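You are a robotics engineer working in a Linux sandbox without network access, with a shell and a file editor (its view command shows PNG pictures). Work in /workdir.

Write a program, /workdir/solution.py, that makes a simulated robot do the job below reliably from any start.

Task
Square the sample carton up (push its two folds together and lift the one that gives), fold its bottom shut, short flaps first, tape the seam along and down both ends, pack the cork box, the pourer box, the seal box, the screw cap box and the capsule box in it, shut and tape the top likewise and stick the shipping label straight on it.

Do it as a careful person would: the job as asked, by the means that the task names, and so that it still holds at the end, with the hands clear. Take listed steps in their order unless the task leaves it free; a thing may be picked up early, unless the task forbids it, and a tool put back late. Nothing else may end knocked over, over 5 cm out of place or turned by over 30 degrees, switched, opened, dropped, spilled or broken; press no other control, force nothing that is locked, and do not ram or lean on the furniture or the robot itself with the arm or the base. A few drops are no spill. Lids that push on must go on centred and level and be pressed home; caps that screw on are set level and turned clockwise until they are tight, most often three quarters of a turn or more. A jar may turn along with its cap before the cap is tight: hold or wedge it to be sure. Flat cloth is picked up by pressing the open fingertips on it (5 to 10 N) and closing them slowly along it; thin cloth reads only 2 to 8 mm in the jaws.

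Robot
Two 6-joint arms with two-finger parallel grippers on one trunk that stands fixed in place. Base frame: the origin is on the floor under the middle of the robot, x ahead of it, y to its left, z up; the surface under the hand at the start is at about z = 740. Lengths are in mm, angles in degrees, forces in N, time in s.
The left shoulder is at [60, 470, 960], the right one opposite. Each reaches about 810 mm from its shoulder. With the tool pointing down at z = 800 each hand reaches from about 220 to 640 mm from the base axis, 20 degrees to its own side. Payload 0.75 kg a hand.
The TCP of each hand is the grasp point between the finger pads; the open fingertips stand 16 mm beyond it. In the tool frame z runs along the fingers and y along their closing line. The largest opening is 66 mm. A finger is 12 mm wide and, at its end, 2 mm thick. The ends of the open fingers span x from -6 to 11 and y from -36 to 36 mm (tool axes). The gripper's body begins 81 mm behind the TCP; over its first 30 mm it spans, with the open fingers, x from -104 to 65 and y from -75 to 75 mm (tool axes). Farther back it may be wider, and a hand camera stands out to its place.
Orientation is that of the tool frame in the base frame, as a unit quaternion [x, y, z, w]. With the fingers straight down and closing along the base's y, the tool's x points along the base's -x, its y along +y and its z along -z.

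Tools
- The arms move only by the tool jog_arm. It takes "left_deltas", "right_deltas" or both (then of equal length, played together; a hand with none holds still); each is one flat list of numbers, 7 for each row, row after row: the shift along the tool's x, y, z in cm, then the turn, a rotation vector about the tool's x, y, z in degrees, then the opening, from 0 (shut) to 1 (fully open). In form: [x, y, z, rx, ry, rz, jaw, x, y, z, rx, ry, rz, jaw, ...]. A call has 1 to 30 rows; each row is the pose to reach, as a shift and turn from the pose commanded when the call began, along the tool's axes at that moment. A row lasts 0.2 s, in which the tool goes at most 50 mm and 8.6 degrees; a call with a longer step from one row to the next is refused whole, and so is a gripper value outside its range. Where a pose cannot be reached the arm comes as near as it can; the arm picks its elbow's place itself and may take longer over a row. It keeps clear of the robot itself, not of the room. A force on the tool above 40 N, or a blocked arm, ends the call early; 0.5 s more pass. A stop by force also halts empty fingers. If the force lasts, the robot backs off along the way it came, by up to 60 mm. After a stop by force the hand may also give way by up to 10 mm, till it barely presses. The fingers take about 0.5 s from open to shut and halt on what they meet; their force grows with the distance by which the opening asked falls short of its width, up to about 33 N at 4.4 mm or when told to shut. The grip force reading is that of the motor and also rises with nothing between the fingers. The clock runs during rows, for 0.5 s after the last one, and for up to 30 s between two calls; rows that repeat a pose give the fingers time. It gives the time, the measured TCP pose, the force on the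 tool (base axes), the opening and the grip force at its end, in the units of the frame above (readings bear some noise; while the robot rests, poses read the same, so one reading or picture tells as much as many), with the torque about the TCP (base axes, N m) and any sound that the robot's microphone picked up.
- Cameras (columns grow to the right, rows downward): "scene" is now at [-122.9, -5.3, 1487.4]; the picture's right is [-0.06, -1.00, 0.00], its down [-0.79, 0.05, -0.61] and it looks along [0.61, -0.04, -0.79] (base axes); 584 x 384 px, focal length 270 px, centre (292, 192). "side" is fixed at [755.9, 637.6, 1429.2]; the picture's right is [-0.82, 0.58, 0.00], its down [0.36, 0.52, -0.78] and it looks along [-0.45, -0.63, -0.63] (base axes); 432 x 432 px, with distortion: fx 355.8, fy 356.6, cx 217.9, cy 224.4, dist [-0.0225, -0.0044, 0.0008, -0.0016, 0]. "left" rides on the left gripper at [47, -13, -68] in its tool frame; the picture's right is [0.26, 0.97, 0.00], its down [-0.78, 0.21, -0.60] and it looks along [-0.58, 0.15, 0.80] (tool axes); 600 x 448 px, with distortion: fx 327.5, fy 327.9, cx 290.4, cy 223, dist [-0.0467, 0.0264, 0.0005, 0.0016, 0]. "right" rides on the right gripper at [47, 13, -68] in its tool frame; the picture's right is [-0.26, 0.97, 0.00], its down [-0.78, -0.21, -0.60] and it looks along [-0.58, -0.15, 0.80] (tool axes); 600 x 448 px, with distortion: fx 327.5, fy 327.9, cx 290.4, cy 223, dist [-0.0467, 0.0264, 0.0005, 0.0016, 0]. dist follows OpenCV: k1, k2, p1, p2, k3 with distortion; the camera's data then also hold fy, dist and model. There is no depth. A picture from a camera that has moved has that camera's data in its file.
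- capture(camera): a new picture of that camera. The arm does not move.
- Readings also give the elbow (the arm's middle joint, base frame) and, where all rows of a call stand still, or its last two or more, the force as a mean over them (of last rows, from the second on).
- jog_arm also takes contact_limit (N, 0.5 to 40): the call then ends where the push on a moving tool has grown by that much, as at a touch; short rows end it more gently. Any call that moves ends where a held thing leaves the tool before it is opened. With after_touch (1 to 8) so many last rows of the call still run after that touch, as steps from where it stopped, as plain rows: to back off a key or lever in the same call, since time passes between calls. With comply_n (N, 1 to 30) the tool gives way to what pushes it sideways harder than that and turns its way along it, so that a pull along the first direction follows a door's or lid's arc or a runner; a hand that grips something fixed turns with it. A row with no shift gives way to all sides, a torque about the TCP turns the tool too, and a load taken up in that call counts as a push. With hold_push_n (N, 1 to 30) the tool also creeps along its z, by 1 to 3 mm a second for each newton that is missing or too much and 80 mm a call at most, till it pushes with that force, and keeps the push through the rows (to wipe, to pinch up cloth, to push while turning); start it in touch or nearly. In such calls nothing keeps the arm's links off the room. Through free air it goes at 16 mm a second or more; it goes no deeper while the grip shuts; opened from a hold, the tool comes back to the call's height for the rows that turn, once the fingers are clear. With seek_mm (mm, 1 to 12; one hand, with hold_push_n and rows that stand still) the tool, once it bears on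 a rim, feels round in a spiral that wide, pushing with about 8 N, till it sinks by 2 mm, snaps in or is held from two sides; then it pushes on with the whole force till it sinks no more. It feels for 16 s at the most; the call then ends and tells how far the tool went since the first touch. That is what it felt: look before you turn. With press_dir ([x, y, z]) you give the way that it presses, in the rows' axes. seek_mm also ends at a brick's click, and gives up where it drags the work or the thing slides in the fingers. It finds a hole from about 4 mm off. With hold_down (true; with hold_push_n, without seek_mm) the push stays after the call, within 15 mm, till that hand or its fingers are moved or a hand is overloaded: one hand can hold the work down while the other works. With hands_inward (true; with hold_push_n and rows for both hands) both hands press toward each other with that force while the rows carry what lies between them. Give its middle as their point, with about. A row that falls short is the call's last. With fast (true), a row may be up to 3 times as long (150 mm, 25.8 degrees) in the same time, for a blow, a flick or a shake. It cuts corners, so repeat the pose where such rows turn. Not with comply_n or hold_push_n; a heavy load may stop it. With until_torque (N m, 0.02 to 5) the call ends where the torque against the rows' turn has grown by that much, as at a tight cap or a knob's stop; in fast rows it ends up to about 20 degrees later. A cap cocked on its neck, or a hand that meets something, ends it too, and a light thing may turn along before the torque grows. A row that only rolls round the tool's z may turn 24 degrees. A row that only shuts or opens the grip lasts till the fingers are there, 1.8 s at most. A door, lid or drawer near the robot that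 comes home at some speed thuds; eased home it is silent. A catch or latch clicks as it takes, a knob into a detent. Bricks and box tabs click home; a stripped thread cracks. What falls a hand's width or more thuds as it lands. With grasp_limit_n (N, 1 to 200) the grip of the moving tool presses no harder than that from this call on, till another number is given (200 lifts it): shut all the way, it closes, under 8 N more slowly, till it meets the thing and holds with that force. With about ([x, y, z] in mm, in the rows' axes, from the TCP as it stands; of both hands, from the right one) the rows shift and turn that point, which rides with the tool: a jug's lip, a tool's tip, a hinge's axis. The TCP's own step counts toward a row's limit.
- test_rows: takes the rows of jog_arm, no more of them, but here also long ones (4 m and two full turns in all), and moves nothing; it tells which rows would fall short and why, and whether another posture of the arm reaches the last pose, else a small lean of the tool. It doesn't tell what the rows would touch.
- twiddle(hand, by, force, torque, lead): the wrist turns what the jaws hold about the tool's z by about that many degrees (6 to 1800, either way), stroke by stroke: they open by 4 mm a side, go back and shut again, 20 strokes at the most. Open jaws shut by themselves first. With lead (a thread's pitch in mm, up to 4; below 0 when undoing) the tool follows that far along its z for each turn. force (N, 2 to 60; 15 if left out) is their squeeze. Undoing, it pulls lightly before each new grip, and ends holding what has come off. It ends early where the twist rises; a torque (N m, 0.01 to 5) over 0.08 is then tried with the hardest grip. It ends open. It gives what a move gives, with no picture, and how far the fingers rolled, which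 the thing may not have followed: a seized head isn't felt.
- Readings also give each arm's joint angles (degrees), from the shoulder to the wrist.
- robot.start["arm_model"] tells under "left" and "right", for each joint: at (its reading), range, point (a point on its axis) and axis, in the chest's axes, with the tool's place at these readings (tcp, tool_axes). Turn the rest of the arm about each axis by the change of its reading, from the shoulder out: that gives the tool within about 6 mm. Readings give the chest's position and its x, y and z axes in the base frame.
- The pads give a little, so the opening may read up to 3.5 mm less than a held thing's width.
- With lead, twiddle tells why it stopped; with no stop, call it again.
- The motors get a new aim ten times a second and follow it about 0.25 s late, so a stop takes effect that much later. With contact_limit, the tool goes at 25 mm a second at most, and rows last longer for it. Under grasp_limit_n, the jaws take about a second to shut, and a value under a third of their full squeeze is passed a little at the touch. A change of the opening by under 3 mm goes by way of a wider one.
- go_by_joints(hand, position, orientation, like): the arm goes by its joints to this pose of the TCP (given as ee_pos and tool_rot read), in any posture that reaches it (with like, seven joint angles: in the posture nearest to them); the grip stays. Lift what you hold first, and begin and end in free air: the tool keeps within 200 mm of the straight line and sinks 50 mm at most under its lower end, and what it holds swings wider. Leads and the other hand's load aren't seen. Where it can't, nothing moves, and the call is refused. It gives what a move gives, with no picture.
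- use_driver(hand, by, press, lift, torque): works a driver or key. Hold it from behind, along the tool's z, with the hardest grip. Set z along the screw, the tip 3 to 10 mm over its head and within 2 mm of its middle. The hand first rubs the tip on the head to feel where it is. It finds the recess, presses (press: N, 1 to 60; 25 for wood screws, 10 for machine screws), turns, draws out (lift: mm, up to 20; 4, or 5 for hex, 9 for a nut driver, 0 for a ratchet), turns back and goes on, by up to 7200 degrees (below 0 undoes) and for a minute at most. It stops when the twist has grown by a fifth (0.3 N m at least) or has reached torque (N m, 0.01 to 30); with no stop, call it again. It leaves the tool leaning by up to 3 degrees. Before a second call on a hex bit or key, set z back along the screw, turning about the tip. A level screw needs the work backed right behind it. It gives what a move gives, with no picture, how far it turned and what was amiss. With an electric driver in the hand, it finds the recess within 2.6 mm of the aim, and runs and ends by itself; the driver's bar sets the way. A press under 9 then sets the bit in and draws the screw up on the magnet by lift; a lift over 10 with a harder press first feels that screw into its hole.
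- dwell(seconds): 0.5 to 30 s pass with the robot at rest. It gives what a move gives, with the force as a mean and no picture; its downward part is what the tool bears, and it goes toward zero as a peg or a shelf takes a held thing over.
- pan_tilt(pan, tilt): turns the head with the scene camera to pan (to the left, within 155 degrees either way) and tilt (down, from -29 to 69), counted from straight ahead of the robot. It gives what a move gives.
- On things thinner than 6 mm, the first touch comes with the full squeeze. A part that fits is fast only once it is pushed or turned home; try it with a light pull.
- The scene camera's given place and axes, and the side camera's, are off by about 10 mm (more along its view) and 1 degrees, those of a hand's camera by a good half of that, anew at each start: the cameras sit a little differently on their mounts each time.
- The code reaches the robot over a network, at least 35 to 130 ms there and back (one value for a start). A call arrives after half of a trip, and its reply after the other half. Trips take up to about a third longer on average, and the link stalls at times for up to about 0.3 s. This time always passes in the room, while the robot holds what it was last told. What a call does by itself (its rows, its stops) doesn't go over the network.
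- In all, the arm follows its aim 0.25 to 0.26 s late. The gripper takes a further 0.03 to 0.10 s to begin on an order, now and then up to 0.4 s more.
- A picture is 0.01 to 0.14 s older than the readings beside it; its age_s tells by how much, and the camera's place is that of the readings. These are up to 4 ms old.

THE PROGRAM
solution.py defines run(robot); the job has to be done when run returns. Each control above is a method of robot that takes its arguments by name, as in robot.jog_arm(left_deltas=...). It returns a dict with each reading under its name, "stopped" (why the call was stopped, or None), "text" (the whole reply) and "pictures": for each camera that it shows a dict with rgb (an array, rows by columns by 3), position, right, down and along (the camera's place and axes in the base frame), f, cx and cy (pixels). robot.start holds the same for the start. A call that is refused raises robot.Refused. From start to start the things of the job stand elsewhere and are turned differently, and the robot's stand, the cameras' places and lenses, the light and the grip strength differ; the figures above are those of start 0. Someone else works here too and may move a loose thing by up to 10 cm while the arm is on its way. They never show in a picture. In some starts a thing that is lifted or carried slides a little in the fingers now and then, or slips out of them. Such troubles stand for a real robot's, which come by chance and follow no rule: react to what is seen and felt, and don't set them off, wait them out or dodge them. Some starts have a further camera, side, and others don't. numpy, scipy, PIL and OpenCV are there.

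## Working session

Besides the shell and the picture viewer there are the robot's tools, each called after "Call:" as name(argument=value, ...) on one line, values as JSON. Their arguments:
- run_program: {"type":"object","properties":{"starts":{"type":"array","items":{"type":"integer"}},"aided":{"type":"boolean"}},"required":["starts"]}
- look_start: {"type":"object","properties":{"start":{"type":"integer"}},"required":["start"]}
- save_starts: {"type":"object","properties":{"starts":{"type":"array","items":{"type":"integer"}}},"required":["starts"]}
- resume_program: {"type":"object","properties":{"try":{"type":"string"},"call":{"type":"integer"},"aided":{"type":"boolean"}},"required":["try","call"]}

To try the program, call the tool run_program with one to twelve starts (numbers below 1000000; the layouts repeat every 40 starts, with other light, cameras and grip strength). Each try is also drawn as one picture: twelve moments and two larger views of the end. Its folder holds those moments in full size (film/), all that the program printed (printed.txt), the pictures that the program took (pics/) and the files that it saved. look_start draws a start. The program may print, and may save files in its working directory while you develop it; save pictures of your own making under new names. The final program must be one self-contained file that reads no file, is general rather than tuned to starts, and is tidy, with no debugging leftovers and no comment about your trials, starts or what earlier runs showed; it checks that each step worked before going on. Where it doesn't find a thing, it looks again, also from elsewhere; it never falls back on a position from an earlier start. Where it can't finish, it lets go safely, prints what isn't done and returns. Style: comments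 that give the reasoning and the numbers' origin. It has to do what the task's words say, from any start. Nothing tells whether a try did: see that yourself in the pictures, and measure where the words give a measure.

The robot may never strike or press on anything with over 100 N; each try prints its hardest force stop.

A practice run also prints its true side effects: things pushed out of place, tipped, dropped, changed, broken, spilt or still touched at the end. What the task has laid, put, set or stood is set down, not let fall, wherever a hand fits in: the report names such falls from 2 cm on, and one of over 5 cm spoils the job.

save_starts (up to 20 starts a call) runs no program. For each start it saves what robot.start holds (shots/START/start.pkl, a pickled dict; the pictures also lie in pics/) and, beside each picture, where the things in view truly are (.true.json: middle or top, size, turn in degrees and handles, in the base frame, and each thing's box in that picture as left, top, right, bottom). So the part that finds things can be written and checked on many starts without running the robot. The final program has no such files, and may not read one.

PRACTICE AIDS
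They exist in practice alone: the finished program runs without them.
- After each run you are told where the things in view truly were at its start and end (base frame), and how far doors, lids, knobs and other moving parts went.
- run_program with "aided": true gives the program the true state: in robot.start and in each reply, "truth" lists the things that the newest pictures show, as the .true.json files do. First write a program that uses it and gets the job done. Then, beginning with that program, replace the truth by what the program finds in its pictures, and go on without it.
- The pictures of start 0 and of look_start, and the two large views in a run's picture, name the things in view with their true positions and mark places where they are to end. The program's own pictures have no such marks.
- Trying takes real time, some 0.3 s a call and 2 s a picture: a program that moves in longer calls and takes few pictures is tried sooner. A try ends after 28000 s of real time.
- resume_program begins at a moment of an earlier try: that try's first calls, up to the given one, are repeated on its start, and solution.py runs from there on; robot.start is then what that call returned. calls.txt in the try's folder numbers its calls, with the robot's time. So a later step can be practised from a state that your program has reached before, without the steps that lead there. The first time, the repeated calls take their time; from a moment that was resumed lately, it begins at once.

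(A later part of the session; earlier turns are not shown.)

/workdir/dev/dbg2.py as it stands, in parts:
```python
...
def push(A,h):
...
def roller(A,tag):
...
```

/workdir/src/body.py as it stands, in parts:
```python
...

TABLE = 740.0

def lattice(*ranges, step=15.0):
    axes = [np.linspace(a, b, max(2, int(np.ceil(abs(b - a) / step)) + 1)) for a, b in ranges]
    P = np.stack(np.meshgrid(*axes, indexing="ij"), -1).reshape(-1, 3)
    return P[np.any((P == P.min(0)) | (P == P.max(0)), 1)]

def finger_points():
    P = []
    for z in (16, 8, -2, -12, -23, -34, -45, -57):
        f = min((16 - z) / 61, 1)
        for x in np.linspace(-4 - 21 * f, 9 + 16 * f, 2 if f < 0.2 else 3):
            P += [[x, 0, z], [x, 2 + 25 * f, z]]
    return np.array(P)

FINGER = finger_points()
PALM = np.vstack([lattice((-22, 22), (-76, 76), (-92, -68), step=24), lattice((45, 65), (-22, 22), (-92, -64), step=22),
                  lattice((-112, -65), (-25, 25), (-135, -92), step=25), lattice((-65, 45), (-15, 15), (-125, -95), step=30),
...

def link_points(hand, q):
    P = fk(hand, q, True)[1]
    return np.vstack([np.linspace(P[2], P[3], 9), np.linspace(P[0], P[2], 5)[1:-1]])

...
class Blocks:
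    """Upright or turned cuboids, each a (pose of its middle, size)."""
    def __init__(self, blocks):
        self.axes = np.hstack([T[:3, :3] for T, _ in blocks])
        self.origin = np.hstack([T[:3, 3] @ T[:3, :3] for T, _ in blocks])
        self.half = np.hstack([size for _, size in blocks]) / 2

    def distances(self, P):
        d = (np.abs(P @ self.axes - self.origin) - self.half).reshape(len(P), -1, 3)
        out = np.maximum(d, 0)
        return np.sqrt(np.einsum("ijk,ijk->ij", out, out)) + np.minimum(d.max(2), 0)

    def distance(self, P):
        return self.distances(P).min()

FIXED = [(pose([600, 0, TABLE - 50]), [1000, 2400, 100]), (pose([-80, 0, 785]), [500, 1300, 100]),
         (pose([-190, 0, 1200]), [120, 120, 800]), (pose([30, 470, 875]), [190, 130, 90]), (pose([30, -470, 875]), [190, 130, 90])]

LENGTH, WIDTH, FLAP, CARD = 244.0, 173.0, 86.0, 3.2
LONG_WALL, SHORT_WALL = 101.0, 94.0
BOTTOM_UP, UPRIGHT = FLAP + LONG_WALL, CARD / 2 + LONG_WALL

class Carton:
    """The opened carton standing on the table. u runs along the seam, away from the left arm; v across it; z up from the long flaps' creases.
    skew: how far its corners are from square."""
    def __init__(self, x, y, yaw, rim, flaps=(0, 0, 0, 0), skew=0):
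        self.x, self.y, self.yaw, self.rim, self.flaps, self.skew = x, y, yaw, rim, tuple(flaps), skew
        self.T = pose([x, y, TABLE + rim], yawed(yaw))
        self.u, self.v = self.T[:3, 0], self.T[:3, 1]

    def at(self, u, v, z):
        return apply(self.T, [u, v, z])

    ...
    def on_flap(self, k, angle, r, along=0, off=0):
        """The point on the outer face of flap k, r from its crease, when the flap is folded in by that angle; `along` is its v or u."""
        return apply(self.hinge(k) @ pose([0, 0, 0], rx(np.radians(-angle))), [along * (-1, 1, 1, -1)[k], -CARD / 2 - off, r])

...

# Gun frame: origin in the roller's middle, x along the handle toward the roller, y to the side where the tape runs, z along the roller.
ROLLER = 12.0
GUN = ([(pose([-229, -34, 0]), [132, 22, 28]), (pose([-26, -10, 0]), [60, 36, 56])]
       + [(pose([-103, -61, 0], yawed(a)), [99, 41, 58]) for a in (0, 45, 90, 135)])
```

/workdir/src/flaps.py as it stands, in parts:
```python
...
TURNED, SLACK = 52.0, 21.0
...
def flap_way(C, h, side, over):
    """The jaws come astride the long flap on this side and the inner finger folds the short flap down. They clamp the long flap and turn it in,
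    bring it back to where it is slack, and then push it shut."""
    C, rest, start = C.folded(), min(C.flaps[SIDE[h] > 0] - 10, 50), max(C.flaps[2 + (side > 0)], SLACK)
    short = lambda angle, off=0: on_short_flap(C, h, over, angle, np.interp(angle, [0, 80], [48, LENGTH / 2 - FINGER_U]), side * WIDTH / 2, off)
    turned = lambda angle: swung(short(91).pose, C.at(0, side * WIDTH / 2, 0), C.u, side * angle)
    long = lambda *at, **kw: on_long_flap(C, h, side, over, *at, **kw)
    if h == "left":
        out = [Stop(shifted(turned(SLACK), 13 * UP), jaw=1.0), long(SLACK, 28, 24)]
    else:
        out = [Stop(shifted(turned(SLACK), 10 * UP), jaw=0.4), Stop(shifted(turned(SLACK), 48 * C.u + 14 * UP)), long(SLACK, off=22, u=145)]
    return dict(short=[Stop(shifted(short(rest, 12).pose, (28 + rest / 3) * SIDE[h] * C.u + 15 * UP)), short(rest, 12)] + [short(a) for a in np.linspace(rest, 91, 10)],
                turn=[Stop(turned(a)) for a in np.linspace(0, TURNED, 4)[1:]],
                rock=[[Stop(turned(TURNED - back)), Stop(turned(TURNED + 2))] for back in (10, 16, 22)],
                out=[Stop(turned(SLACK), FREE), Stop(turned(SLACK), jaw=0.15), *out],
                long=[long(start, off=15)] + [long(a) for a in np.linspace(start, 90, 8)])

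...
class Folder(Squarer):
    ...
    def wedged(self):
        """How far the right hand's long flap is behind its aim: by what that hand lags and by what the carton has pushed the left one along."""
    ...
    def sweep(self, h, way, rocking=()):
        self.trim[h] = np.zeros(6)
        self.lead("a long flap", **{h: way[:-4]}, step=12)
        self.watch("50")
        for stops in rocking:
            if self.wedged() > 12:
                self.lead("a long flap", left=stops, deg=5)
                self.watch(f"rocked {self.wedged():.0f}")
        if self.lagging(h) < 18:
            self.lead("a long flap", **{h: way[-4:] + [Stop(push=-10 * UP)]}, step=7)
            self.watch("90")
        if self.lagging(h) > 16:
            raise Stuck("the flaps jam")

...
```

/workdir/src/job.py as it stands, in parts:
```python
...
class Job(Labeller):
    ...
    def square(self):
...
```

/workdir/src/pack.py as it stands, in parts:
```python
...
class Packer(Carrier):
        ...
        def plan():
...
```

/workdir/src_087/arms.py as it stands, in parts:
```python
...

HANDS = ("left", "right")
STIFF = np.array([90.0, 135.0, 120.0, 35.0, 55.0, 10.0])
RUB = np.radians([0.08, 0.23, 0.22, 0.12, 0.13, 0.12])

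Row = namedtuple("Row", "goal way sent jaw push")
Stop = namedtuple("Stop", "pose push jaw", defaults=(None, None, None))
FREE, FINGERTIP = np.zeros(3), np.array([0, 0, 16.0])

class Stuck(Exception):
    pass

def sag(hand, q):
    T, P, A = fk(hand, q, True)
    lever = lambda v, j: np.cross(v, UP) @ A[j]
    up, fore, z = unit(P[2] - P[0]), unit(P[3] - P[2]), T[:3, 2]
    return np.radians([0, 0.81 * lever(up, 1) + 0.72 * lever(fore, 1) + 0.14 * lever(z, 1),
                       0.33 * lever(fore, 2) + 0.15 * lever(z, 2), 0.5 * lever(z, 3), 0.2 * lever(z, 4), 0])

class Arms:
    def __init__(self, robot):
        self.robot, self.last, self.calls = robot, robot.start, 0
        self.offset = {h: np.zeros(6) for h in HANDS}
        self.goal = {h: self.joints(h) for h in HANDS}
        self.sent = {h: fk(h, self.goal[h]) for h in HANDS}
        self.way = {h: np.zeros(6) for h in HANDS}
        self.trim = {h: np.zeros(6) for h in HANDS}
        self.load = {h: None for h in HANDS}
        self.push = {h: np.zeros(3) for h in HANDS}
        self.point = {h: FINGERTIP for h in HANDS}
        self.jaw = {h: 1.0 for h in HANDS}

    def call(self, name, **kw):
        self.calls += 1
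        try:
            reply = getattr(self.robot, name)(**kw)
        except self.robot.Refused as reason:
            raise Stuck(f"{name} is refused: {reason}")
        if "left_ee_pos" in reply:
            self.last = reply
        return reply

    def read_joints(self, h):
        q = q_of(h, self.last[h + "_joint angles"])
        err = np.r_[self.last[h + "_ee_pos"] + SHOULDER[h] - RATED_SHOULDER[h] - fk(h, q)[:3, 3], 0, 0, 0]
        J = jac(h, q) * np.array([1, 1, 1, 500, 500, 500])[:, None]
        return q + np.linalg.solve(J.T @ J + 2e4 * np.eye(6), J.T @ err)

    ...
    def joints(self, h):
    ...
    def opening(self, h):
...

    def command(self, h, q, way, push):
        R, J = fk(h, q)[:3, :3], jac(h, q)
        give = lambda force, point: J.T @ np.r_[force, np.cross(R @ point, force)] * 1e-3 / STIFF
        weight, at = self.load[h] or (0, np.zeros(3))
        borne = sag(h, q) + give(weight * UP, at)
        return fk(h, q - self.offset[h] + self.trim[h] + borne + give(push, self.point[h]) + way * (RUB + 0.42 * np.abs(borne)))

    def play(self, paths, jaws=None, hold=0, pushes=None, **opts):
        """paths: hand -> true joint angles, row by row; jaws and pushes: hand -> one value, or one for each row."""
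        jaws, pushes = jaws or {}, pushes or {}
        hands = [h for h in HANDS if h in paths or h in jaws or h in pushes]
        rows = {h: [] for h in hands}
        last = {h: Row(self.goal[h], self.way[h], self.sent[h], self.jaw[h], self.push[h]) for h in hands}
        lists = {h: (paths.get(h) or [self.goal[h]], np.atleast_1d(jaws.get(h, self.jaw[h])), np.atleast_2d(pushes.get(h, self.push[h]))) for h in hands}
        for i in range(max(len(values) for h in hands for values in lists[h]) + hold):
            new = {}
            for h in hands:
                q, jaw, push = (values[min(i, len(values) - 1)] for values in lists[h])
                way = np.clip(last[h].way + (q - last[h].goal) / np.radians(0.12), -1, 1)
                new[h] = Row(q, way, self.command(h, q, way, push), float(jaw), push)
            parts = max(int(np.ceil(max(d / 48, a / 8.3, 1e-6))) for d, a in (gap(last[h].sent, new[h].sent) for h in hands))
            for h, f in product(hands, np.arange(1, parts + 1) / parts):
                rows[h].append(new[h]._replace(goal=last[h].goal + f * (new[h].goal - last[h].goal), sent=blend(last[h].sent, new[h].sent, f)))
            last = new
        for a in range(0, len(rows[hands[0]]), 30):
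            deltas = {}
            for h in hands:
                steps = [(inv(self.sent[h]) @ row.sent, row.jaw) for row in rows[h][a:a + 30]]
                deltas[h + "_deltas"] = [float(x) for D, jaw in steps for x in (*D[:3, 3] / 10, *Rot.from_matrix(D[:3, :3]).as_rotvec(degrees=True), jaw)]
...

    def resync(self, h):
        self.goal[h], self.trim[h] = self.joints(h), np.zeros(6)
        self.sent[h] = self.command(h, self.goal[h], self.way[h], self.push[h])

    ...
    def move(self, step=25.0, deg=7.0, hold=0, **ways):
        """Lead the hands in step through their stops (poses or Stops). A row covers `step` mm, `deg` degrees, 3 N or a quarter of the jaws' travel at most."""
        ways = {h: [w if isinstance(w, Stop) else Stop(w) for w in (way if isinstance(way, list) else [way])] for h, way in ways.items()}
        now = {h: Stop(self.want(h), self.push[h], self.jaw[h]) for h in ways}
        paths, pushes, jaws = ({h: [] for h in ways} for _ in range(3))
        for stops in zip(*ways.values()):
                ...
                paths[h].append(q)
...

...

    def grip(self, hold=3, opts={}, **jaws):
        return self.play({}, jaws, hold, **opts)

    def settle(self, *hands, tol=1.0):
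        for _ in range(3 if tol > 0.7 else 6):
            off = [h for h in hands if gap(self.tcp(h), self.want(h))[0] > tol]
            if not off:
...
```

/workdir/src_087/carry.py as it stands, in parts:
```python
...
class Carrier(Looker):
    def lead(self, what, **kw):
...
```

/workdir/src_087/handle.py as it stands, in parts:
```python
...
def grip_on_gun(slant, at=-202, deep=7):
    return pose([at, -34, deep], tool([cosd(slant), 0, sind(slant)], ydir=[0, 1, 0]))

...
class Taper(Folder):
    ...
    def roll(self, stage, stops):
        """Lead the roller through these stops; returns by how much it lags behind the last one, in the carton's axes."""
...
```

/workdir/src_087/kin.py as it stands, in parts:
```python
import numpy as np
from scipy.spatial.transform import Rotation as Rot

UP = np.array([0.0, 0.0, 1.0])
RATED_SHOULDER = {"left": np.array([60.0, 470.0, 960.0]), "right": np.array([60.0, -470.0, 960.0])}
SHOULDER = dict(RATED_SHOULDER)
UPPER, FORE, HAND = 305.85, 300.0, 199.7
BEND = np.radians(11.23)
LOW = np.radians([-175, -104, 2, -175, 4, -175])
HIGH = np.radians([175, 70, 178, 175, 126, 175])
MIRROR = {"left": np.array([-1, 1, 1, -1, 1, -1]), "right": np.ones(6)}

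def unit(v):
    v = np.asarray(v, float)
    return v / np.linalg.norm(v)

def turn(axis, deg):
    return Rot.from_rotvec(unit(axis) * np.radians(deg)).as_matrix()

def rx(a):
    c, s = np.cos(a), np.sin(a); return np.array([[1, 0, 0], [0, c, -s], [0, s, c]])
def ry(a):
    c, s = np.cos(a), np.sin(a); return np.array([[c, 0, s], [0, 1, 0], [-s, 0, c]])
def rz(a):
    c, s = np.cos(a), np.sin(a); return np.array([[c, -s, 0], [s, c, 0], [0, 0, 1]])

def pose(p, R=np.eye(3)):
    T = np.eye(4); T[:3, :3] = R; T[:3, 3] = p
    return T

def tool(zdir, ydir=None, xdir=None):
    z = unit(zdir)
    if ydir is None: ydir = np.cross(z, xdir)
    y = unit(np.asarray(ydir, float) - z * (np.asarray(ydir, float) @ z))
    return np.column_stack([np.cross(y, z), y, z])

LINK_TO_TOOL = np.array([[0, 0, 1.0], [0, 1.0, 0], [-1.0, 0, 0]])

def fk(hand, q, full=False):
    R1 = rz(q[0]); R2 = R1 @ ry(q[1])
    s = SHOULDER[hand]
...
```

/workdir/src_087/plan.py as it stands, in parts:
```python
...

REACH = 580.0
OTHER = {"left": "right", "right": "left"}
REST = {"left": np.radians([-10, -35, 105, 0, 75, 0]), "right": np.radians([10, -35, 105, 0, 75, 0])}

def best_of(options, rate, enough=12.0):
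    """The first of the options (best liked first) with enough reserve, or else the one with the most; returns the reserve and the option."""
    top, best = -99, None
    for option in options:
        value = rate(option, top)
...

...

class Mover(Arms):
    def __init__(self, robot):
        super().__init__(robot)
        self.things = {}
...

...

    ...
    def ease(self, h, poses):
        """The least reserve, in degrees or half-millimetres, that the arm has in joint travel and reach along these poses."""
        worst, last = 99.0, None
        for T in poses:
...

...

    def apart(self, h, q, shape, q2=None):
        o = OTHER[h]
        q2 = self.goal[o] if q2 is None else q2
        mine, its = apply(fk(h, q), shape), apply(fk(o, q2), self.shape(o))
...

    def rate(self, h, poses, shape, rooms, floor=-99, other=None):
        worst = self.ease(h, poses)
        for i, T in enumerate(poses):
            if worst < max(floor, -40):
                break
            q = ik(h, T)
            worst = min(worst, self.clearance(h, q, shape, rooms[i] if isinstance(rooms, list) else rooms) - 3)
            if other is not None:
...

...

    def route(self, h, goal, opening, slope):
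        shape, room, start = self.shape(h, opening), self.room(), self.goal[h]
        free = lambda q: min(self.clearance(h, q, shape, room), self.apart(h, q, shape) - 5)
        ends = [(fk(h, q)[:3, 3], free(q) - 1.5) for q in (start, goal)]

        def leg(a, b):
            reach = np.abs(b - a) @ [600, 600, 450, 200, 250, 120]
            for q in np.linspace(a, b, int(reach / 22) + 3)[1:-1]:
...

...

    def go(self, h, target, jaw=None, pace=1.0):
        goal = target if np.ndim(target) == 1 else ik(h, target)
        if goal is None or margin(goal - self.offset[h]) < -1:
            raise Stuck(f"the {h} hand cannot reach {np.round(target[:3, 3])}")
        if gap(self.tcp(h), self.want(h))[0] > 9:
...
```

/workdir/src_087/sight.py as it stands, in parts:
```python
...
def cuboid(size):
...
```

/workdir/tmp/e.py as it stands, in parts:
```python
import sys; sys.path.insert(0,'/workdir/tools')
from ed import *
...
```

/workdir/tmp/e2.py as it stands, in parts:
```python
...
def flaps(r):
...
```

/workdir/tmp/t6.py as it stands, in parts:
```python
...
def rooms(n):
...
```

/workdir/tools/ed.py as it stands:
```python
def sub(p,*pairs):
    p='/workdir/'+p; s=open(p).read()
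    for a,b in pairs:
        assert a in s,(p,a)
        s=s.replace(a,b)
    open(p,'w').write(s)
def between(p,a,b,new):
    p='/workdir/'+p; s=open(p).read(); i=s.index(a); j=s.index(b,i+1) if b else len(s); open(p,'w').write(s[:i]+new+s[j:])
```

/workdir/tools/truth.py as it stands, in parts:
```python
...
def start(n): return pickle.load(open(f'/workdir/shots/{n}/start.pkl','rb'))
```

```bash
cd /workdir && sleep 420; cut -c1-230 tmp/d1.out
```

```text
multiprocessing.pool.RemoteTraceback: 
"""
Traceback (most recent call last):
  File "/workdir/tmp/d1.py", line 6, in one
    A,err,t=dry(n,steps,len(sys.argv)==2)
            ~~~^^^^^^^^^^^^^^^^^^^^^^^^^^
  File "/workdir/dev/mock.py", line 40, in dry
    try: steps(A)
         ~~~~~^^^
  File "/workdir/tmp/d1.py", line 4, in steps
    def steps(A): A.lay_out(); A.square(); A.close_bottom(); A.seal(); A.turn_over(); A.fill(); A.close_top(); A.seal(); A.label()
                  ~~~~~~~~~^^
  File "/workdir/src/job.py", line 55, in lay_out
    self.taping = Carton(*self.choose("tape the carton", near(370, -190, -49, range(-15, 46, 15), range(-20, 41, 10), range(-6, 7, 3)), self.rate_taping, 10), BOTTOM_UP)
                          ~~~~~~~~~~~^^^^^^^^^^^^^^^^^^^^^^^^^^^^^^^^^^^^^^^^^^^^^^^^^^^^^^^^^^^^^^^^^^^^^^^^^^^^^^^^^^^^^^^^^^^^^^^^^^^^^^^^^^^^^^^^^^^^^^^^
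  File "/workdir/src/plan.py", line 71, in choose
    top, option = best_of(options, rate, enough)
                  ~~~~~~~^^^^^^^^^^^^^^^^^^^^^^^
  File "/workdir/src/plan.py", line 12, in best_of
    value = rate(option, top)
  File "/workdir/src/job.py", line 26, in rate_taping
    return least(value, floor, checks + [lambda h=h: self.best_flap_style(upright, h, 1, room)[0] for h in HANDS])
  File "/workdir/src/plan.py", line 23, in least
    value = min(value, check())
                       ~~~~~^^
  File "/workdir/src/job.py", line 26, in <lambda>
    return least(value, floor, checks + [lambda h=h: self.best_flap_style(upright, h, 1, room)[0] for h in HANDS])
                                                     ~~~~~~~~~~~~~~~~~~~~^^^^^^^^^^^^^^^^^^^^^
  File "/workdir/src/flaps.py", line 58, in best_flap_style
    return best_of([(-SIDE[h] * side, over) for over in (0, 1)], lambda style, floor: self.rate(h, poses(style), hand_points(66), room, floor))
  File "/workdir/src/plan.py", line 12, in best_of
    value = rate(option, top)
  File "/workdir/src/flaps.py", line 58, in <lambda>
    return best_of([(-SIDE[h] * side, over) for over in (0, 1)], lambda style, floor: self.rate(h, poses(style), hand_points(66), room, floor))
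                                                                                                   ~~~~~^^^^^^^
  File "/workdir/src/flaps.py", line 57, in <lambda>
    poses = lambda style: [stop.pose for part in flap_way(C, h, *style).values() for stop in part]
                           ^^^^^^^^^
AttributeError: 'list' object has no attribute 'pose'
"""

The above exception was the direct cause of the following exception:

Traceback (most recent call last):
  File "/workdir/tmp/d1.py", line 10, in <module>
    for r in Pool(2).imap(one,list(map(int,sys.argv[1:])) or range(40)): print(r,flush=True)
             ~~~~~~~~~~~~^^^^^^^^^^^^^^^^^^^^^^^^^^^^^^^^^^^^^^^^^^^^^^
AttributeError: 'list' object has no attribute 'pose'
```

```bash
cd /workdir && python - <<'E'
import sys; sys.path.insert(0,'tools')
from ed import *
sub('src/flaps.py',("rock=[[Stop(turned(TURNED - back)), Stop(turned(TURNED + 2))] for back in (10, 16, 22)]","rock=[Stop(turned(TURNED - back)) for back in (10, -2, 16, -2, 22, -2)]"),
("""        for stops in rocking:
            if self.wedged() > 12:
                self.lead("a long flap", left=stops, deg=5)""","""        for back, forth in zip(rocking[::2], rocking[1::2]):
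            if self.wedged() > 12:
                self.lead("a long flap", left=[back, forth], deg=5)"""))
E
export OMP_NUM_THREADS=1 OPENBLAS_NUM_THREADS=1 && (python tmp/d1.py > tmp/d1.out 2>&1 &) ; sleep 45; cut -c1-200 tmp/d1.out
```

```text
0 41s 244 T [355,-190,-49]:11 B [360,-130,-90]:16 P [355,-40,-77,1]:-2 F [380,-80,-90]:10 S [480,400,30]:10 D 0 
1 21s 157 T [370,-190,-49]:10 B [360,-130,-90]:16 P [355,-40,-77,1]:8 F [420,-60,-100]:11 S [460,440,90]:10 [600,440,90]:8 D 0 
2 22s 104 T [400,-190,-49]:4 B [405,-130,-90]:13 P [355,-40,-77,1]:8 F [494,-114,-90]:11 S [360,380,30]:12 [480,380,120]:10 [600,360,330]:8 [400,400,0]:16 D 0 
```

```bash
cd /workdir && cat > src/head.txt <<'E'
"""Squares a flat carton, shuts and tapes its bottom, packs five boxes in it, shuts and tapes its top and labels it.

The arms are soft and their readings are some degrees off, so the program first calibrates them and the cameras on the flat
carton's outline, and then sends each pose with the sag and the wanted push added in. Every way is checked beforehand against
the joints' ranges and a model of the things on the table. Each thing is looked at again just before it is touched, and each
step is checked afterwards, by the jaws' opening, by how far the hands lag, or in pictures. A step that fails raises Stuck;
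the hands then let go, the program looks how things lie and begins that step again.

Lengths are in mm, forces in N and angles in degrees, but joint angles (q) are in radians. Poses are 4 x 4 matrices in the
base frame. A place on the table is (x, y, yaw). The sizes of the things were measured on them; those of the robot are from
its description unless a comment says otherwise.
"""
E
python - <<'E'
import sys; sys.path.insert(0,'/workdir/tools')
from ed import *
open('/workdir/src/kin.py','w').write('''import numpy as np
from scipy.spatial.transform import Rotation as Rot

# ---- Geometry ----

UP = np.array([0.0, 0.0, 1.0])

def sind(a):
    return np.sin(np.radians(a))

def cosd(a):
    return np.cos(np.radians(a))

def wrap(a, period=360):
    return (a + period / 2) % period - period / 2

def heading(v):
    return np.degrees(np.arctan2(v[1], v[0]))

def unit(v):
    v = np.asarray(v, float)
    return v / np.linalg.norm(v)

def rx(a):
    """Like ry and rz, this takes radians."""
    c, s = np.cos(a), np.sin(a)
    return np.array([[1, 0, 0], [0, c, -s], [0, s, c]])

def ry(a):
    c, s = np.cos(a), np.sin(a)
    return np.array([[c, 0, s], [0, 1, 0], [-s, 0, c]])

def rz(a):
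    c, s = np.cos(a), np.sin(a)
    return np.array([[c, -s, 0], [s, c, 0], [0, 0, 1]])

def yawed(deg):
    return rz(np.radians(deg))

def turn(axis, deg):
    return Rot.from_rotvec(unit(axis) * np.radians(deg)).as_matrix()

def pose(p, R=np.eye(3)):
    T = np.eye(4)
    T[:3, :3], T[:3, 3] = R, p
    return T

def apply(T, P):
    return np.asarray(P, float) @ T[:3, :3].T + T[:3, 3]

def inv(T):
    return pose(-T[:3, 3] @ T[:3, :3], T[:3, :3].T)

def gap(A, B):
    """The distance and the angle between two poses."""
    return np.linalg.norm(A[:3, 3] - B[:3, 3]), np.degrees(Rot.from_matrix(A[:3, :3].T @ B[:3, :3]).magnitude())

def blend(A, B, f):
    v = Rot.from_matrix(A[:3, :3].T @ B[:3, :3]).as_rotvec()
    return pose(A[:3, 3] + f * (B[:3, 3] - A[:3, 3]), A[:3, :3] @ Rot.from_rotvec(f * v).as_matrix())

def shifted(T, by):
    return pose(T[:3, 3] + by, T[:3, :3])

def backed(T, by):
    return shifted(T, -by * T[:3, 2])

def swung(T, point, axis, deg):
    return pose(point, turn(axis, deg)) @ pose(-np.asarray(point)) @ T

# ---- The arms' kinematics ----

# From robot.start["arm_model"]: the links' lengths, the upper arm's bend, and the joints' ranges less a few degrees. The fifth
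# joint is kept above 0, so each pose has one posture and the wrist never flips. Calibration shifts SHOULDER by a few mm.
RATED_SHOULDER = {"left": np.array([60.0, 470.0, 960.0]), "right": np.array([60.0, -470.0, 960.0])}
SHOULDER = dict(RATED_SHOULDER)
UPPER, FORE, HAND = 305.85, 300.0, 199.7
BEND = np.radians(11.23)
LOW = np.radians([-175, -104, 2, -175, 4, -175])
HIGH = np.radians([175, 70, 178, 175, 126, 175])
MIRROR = {"left": np.array([-1, 1, 1, -1, 1, -1]), "right": np.ones(6)}
LINK_TO_TOOL = np.array([[0, 0, 1.0], [0, 1.0, 0], [-1.0, 0, 0]])

def q_of(hand, angles):
    """The six joints from the seven readings, of which the third is always 0; the left arm counts three of them the other way."""
    return np.radians(np.delete(np.asarray(angles, float), 2)) * MIRROR[hand]

def angles_of(hand, q):  # dev
    return np.insert(np.degrees(q * MIRROR[hand]), 2, 0.0).tolist()

def fk(hand, q, full=False):
    """The TCP's pose; with `full` also a point on each joint's axis, and the axes."""
    R1 = rz(q[0])
    R2 = R1 @ ry(q[1])
    R3 = R2 @ ry(q[2] - np.pi / 2)
    R4 = R3 @ rx(q[3])
    R5 = R4 @ ry(q[4])
    R6 = R5 @ rx(q[5])
    s = SHOULDER[hand]
    e = s + R2 @ np.array([np.sin(BEND), 0, np.cos(BEND)]) * UPPER
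    w = e + R3[:, 0] * FORE
    T = pose(w + R6[:, 0] * HAND, R6 @ LINK_TO_TOOL)
    if not full:
        return T
    return T, np.array([s, s, e, w, w, w]), np.array([UP, R1[:, 1], R2[:, 1], R3[:, 0], R4[:, 1], R5[:, 0]])

def jac(hand, q):
    T, P, A = fk(hand, q, True)
    return np.vstack([np.cross(A, T[:3, 3] - P).T, A.T])

def wrist(hand, T):
    """The wrist's centre, from the shoulder."""
    return T[:3, 3] - HAND * T[:3, 2] - SHOULDER[hand]

def ik(hand, T):
    """The posture with the elbow up, or None if the pose is too near or too far."""
    w = wrist(hand, T)
    q0, r, d = np.arctan2(w[1], w[0]), np.hypot(w[0], w[1]), np.linalg.norm(w)
    if not 100 < d < UPPER + FORE - 2:
        return None
    q1 = np.arctan2(r, w[2]) - np.arccos((UPPER**2 + d * d - FORE**2) / (2 * UPPER * d)) - BEND
    q2 = np.pi - np.arccos((UPPER**2 + FORE**2 - d * d) / (2 * UPPER * FORE)) + BEND
    M = (rz(q0) @ ry(q1 + q2 - np.pi / 2)).T @ T[:3, :3] @ LINK_TO_TOOL.T
    return np.array([q0, q1, q2, np.arctan2(M[1, 0], -M[2, 0]), np.arccos(np.clip(M[0, 0], -1, 1)), np.arctan2(M[0, 1], M[0, 2])])

def margin(q):
    """Degrees to the nearest end of a joint's range."""
    return np.degrees(min((q - LOW).min(), (HIGH - q).min()))

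def aimed(azimuth, pitch, roll=0):
    """Tool axes for fingers that point along this azimuth and so far below level. At roll 0 the jaws close level and the
    hand camera hangs below."""
    return yawed(azimuth) @ ry(np.radians(pitch)) @ rx(np.radians(roll)) @ LINK_TO_TOOL

def tip_at(point, R, x=2.5, y=0):
    """The TCP's pose when this spot of the fingers' end (16 mm beyond the TCP, its middle at x = 2.5) is at the point."""
    return pose(np.asarray(point) - R @ [x, y, 16], R)
''')
sub('src/handle.py',("tool([cosd(slant), 0, sind(slant)], ydir=[0, 1, 0])","ry(np.radians(90 - slant))"))
sub('src/arms.py',
('''HANDS = ("left", "right")
STIFF''','''# ---- Driving the soft arms ----

HANDS = ("left", "right")
# Each joint's stiffness (N m per radian) and the angle by which its friction holds it back. Like the figures in sag(), they
# are fitted to the difference between command and reading over many postures.
STIFF'''),
('''Row = namedtuple("Row", "goal way sent jaw push")
Stop =''','''# A row of a call: the joints wanted, the way each is turning (-1 to 1), the pose sent for that, the opening and the push.
Row = namedtuple("Row", "goal way sent jaw push")
# A station on a hand's way: the true pose, the force to exert there and the opening. What is left out stays as it was.
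Stop ='''),
('''class Stuck(Exception):
    pass
''','''class Stuck(Exception):
    """A step cannot go on as planned."""
'''),
('''def sag(hand, q):
''','''def sag(hand, q):
    """How far each joint gives under the weight of the links beyond it: degrees for a level link, times its lever."""
'''),
('''class Arms:
    def __init__(self, robot):
        self.robot, self.last, self.calls = robot, robot.start, 0
        self.offset = {h: np.zeros(6) for h in HANDS}
        self.goal = {h: self.joints(h) for h in HANDS}
        self.sent = {h: fk(h, self.goal[h]) for h in HANDS}
        self.way = {h: np.zeros(6) for h in HANDS}
        self.trim = {h: np.zeros(6) for h in HANDS}
        self.load = {h: None for h in HANDS}
        self.push = {h: np.zeros(3) for h in HANDS}
        self.point = {h: FINGERTIP for h in HANDS}
''','''class Arms:
    """Takes true poses and forces and works out what has to be commanded for them. The force reading is mostly friction, so
    pushes are made by commanding beyond the contact, and a hand's lag behind its goal serves as the sense of touch."""
    def __init__(self, robot):
        self.robot, self.last, self.calls = robot, robot.start, 0
        self.offset = {h: np.zeros(6) for h in HANDS}  # true joint angles less the readings
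        self.goal = {h: self.joints(h) for h in HANDS}
        self.sent = {h: fk(h, self.goal[h]) for h in HANDS}  # jog_arm's rows count from this pose
        self.way = {h: np.zeros(6) for h in HANDS}
        self.trim = {h: np.zeros(6) for h in HANDS}  # what settle() has added to the command
        self.load = {h: None for h in HANDS}  # weight held, and where it acts in the tool frame
        self.push = {h: np.zeros(3) for h in HANDS}
        self.point = {h: FINGERTIP for h in HANDS}  # where the push acts
'''),
('''    def read_joints(self, h):
''','''    def read_joints(self, h):
        """The joints read in tenths of a degree, a millimetre at the hand; the finer position reading sharpens them."""
'''),
('''    def command(self, h, q, way, push):
''','''    def command(self, h, q, way, push):
        """The pose to send so that the arm comes to rest at q with this push. Friction grows by 0.42 of the load on a joint."""
'''),
('''        """paths: hand -> true joint angles, row by row; jaws and pushes: hand -> one value, or one for each row."""
''','''        """paths: hand -> true joint angles, row by row; jaws and pushes: hand -> one value, or one for each row. The last row
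        is repeated `hold` times. Returns why the robot stopped early, or None."""
'''),
('''            parts = max(int''','''            # jog_arm refuses steps of over 50 mm or 8.6 degrees.
            parts = max(int'''),
('''    def resync(self, h):
''','''    def resync(self, h):
        """Take where the arm is as its goal, as the robot does after a stop."""
'''),
('''        """Lead the hands in step through their stops (poses or Stops). A row covers `step` mm, `deg` degrees, 3 N or a quarter of the jaws' travel at most."""
''','''        """Lead the hands in step along straight lines through their stops (poses or Stops). A row covers `step` mm, `deg`
        degrees, 3 N or a quarter of the jaws' travel at most. Returns why the robot stopped early, or None."""
'''),
('''    def grip(self, hold=3, opts={}, **jaws):
        return self.play({}, jaws, hold, **opts)
''','''    def grip(self, hold=3, opts=None, **jaws):
        return self.play({}, jaws, hold, **(opts or {}))
'''),
('''    def settle(self, *hands, tol=1.0):
''','''    def settle(self, *hands, tol=1.0):
        """Work off what the model of sag and friction has left. Adding 0.8 of the error each time does not overshoot."""
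'''))
sub('src/body.py',
('''TABLE = 740.0
''','''# ---- Shapes of the robot, the carton and the tape gun ----

TABLE = 740.0
'''),
('''step=15.0):
    axes''','''step=15.0):
    """Points on the surface of a cuboid."""
    axes'''),
('''def finger_points():
''','''def finger_points():
    """A finger is a wedge: 13 x 2 mm at its end, 50 x 27 mm from 61 mm behind that."""
'''),
('''PALM = np''','''# The jaws' rail, the hand camera, the larger camera opposite, its bracket and the wrist, as they show in the pictures.
PALM = np'''),
('''def link_points(hand, q):
''','''def link_points(hand, q):
    """Points along the middle of the forearm and the upper arm."""
'''),
('''    """Upright or turned cuboids, each a (pose of its middle, size)."""
''','''    """Cuboids, each a (pose of its middle, size), and the distance of points from them; inside it counts below 0."""
'''),
('''FIXED = [''','''# The table; the robot's platform, with the 20 mm that the robot keeps from it; the head's mast; the two shoulders' bases.
FIXED = ['''),
('''LENGTH, WIDTH, FLAP, CARD =''','''# The carton between the middles of its walls. The short flaps' creases lie 3.5 mm inside the long ones' at either end.
LENGTH, WIDTH, FLAP, CARD ='''),
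('''BOTTOM_UP, UPRIGHT =''','''# Height of the upper long creases: bottom up it stands on its open top flaps, upright on its shut bottom.
BOTTOM_UP, UPRIGHT ='''),
('''    """The opened carton standing on the table. u runs along the seam, away from the left arm; v across it; z up from the long flaps' creases.
    skew: how far its corners are from square."""''','''    """The opened carton standing on the table. u runs along the seam, away from the left arm; v across it; z up from the
    long flaps' creases. flaps: how far each upper flap is folded in; skew: how far the corners are from square."""'''),
('''        """The point on the outer face of flap k, r from its crease, when the flap is folded in by that angle; `along` is its v or u."""''',
'''        """The point `off` the outer face of flap k, r from its crease, when it is folded in by that angle; `along` is its v or u."""'''),
('''# Gun frame: origin in the roller's middle, x along the handle toward the roller, y to the side where the tape runs, z along the roller.
''','''# Gun frame: origin in the roller's middle, x along the handle toward the roller, y to the side where the tape runs, z along
# the roller. The blocks are the handle, the head, and four that make up the roll.
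'''))
sub('src/plan.py',
('''REACH = 580.0
''','''# ---- Choosing ways ----

# The wrist reaches 606 mm from the shoulder. Near that the reckoned force grows without bound and would stop the arm.
REACH = 580.0
'''),
('''REST = {''','''# A high, drawn-in posture from which the hand can go anywhere.
REST = {'''),
('''    """The first of the options (best liked first) with enough reserve, or else the one with the most; returns the reserve and the option."""
''','''    """The first of the options (best liked first) with enough reserve, or else the one with the most; returns the reserve and
    the option. A reserve is the least that is left of any limit, in mm or degrees; rate(option, floor) may give up at the floor."""
'''),
('''class Mover(Arms):
''','''class Mover(Arms):
    """Knows what stands on the table, as blocks, and finds ways that keep clear of it."""
'''),
('''        """The least reserve, in degrees or half-millimetres, that the arm has in joint travel and reach along these poses."""
''','''        """The reserve in joint travel and reach along these poses. Within 215 mm of the shoulder the arm folds onto itself."""
'''),
('''    def apart(self, h, q, shape, q2=None):
''','''    def apart(self, h, q, shape, q2=None):
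        """The gap to the other arm."""
'''),
('''    def rate(self, h, poses, shape, rooms, floor=-99, other=None):
        worst = self.ease(h, poses)
        for i, T in enumerate(poses):
''','''    def rate(self, h, poses, shape, room, floor=-99, other=None):
        """The reserve along these poses, counting 3 mm for the errors of sight and tracking. other: the other arm's posture."""
        worst = self.ease(h, poses)
        for T in poses:
'''),
("shape, rooms[i] if isinstance(rooms, list) else rooms) - 3)","shape, room) - 3)"),
('''    def route(self, h, goal, opening, slope):
''','''    def route(self, h, goal, opening, slope):
        """Postures through which the arm gets to the goal, or None. A swinging arm cuts corners, so it keeps 22 mm from things;
        near either end, as much as it has there and `slope` more for each mm. It tries the straight way, then ways that first
        back off and rise, then ones through the rest posture."""
'''),
('''            reach = np.abs(b - a) @''','''            # Each joint's lever to the farthest thing it moves bounds the way, which is checked every 22 mm.
            reach = np.abs(b - a) @'''),
('''    def go(self, h, target, jaw=None, pace=1.0):
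''','''    def go(self, h, target, jaw=None, pace=1.0):
        """Swing through free air to a pose or a posture; the last step is split so that the arm eases in."""
'''),
('''            raise Stuck(f"the {h} hand cannot reach {np.round(target[:3, 3])}")''','''            raise Stuck(f"the {h} hand cannot reach its next place")'''))
E
grep -n "tool(" src/*.py | head; python -c "
import sys; sys.path[:0]=['src']
import numpy as np
from job import *
z=np.array([cosd(50),0,sind(50)]); y=np.array([0,1,0.]); print(np.abs(np.column_stack([np.cross(y,z),y,z])-grip_on_gun(50)[:3,:3]).max())"; cut -c1-200 tmp/d1.out
```

```text
1.1102230246251565e-16
0 41s 244 T [355,-190,-49]:11 B [360,-130,-90]:16 P [355,-40,-77,1]:-2 F [380,-80,-90]:10 S [480,400,30]:10 D 0 
1 21s 157 T [370,-190,-49]:10 B [360,-130,-90]:16 P [355,-40,-77,1]:8 F [420,-60,-100]:11 S [460,440,90]:10 [600,440,90]:8 D 0 
2 22s 104 T [400,-190,-49]:4 B [405,-130,-90]:13 P [355,-40,-77,1]:8 F [494,-114,-90]:11 S [360,380,30]:12 [480,380,120]:10 [600,360,330]:8 [400,400,0]:16 D 0 
3 22s 156 T [370,-190,-49]:10 B [360,-130,-90]:16 P [355,-40,-77,1]:8 F [380,-200,-80]:14 S [440,360,0]:10 [540,340,60]:9 [480,240,90]:8 D 0 
4 18s 164 T [370,-190,-49]:10 B [360,-130,-90]:16 P [355,-40,-77,1]:8 F [377,-104,-76]:10 S [400,400,30]:14 D 0 
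5 40s 188 T [355,-190,-49]:11 B [360,-130,-90]:16 P [355,-40,-77,1]:-2 F [420,-100,-100]:11 S [380,420,30]:10 [500,440,0]:11 D 0 
6 40s 183 T [355,-190,-49]:11 B [360,-130,-90]:16 P [355,-40,-77,1]:-2 F [340,-160,-80]:11 S [400,320,0]:9 [560,260,60]:8 [500,160,0]:11 D 0 
7 18s 154 T [370,-190,-49]:9 B [360,-130,-90]:16 P [355,-40,-77,1]:8 F [360,-160,-80]:12 S [400,380,30]:12 [500,360,90]:11 D 0 
8 18s 157 T [370,-190,-49]:10 B [360,-130,-90]:16 P [355,-40,-77,1]:8 F [445,-165,-90]:13 S [400,340,0]:10 [520,340,60]:12 D 0 
```

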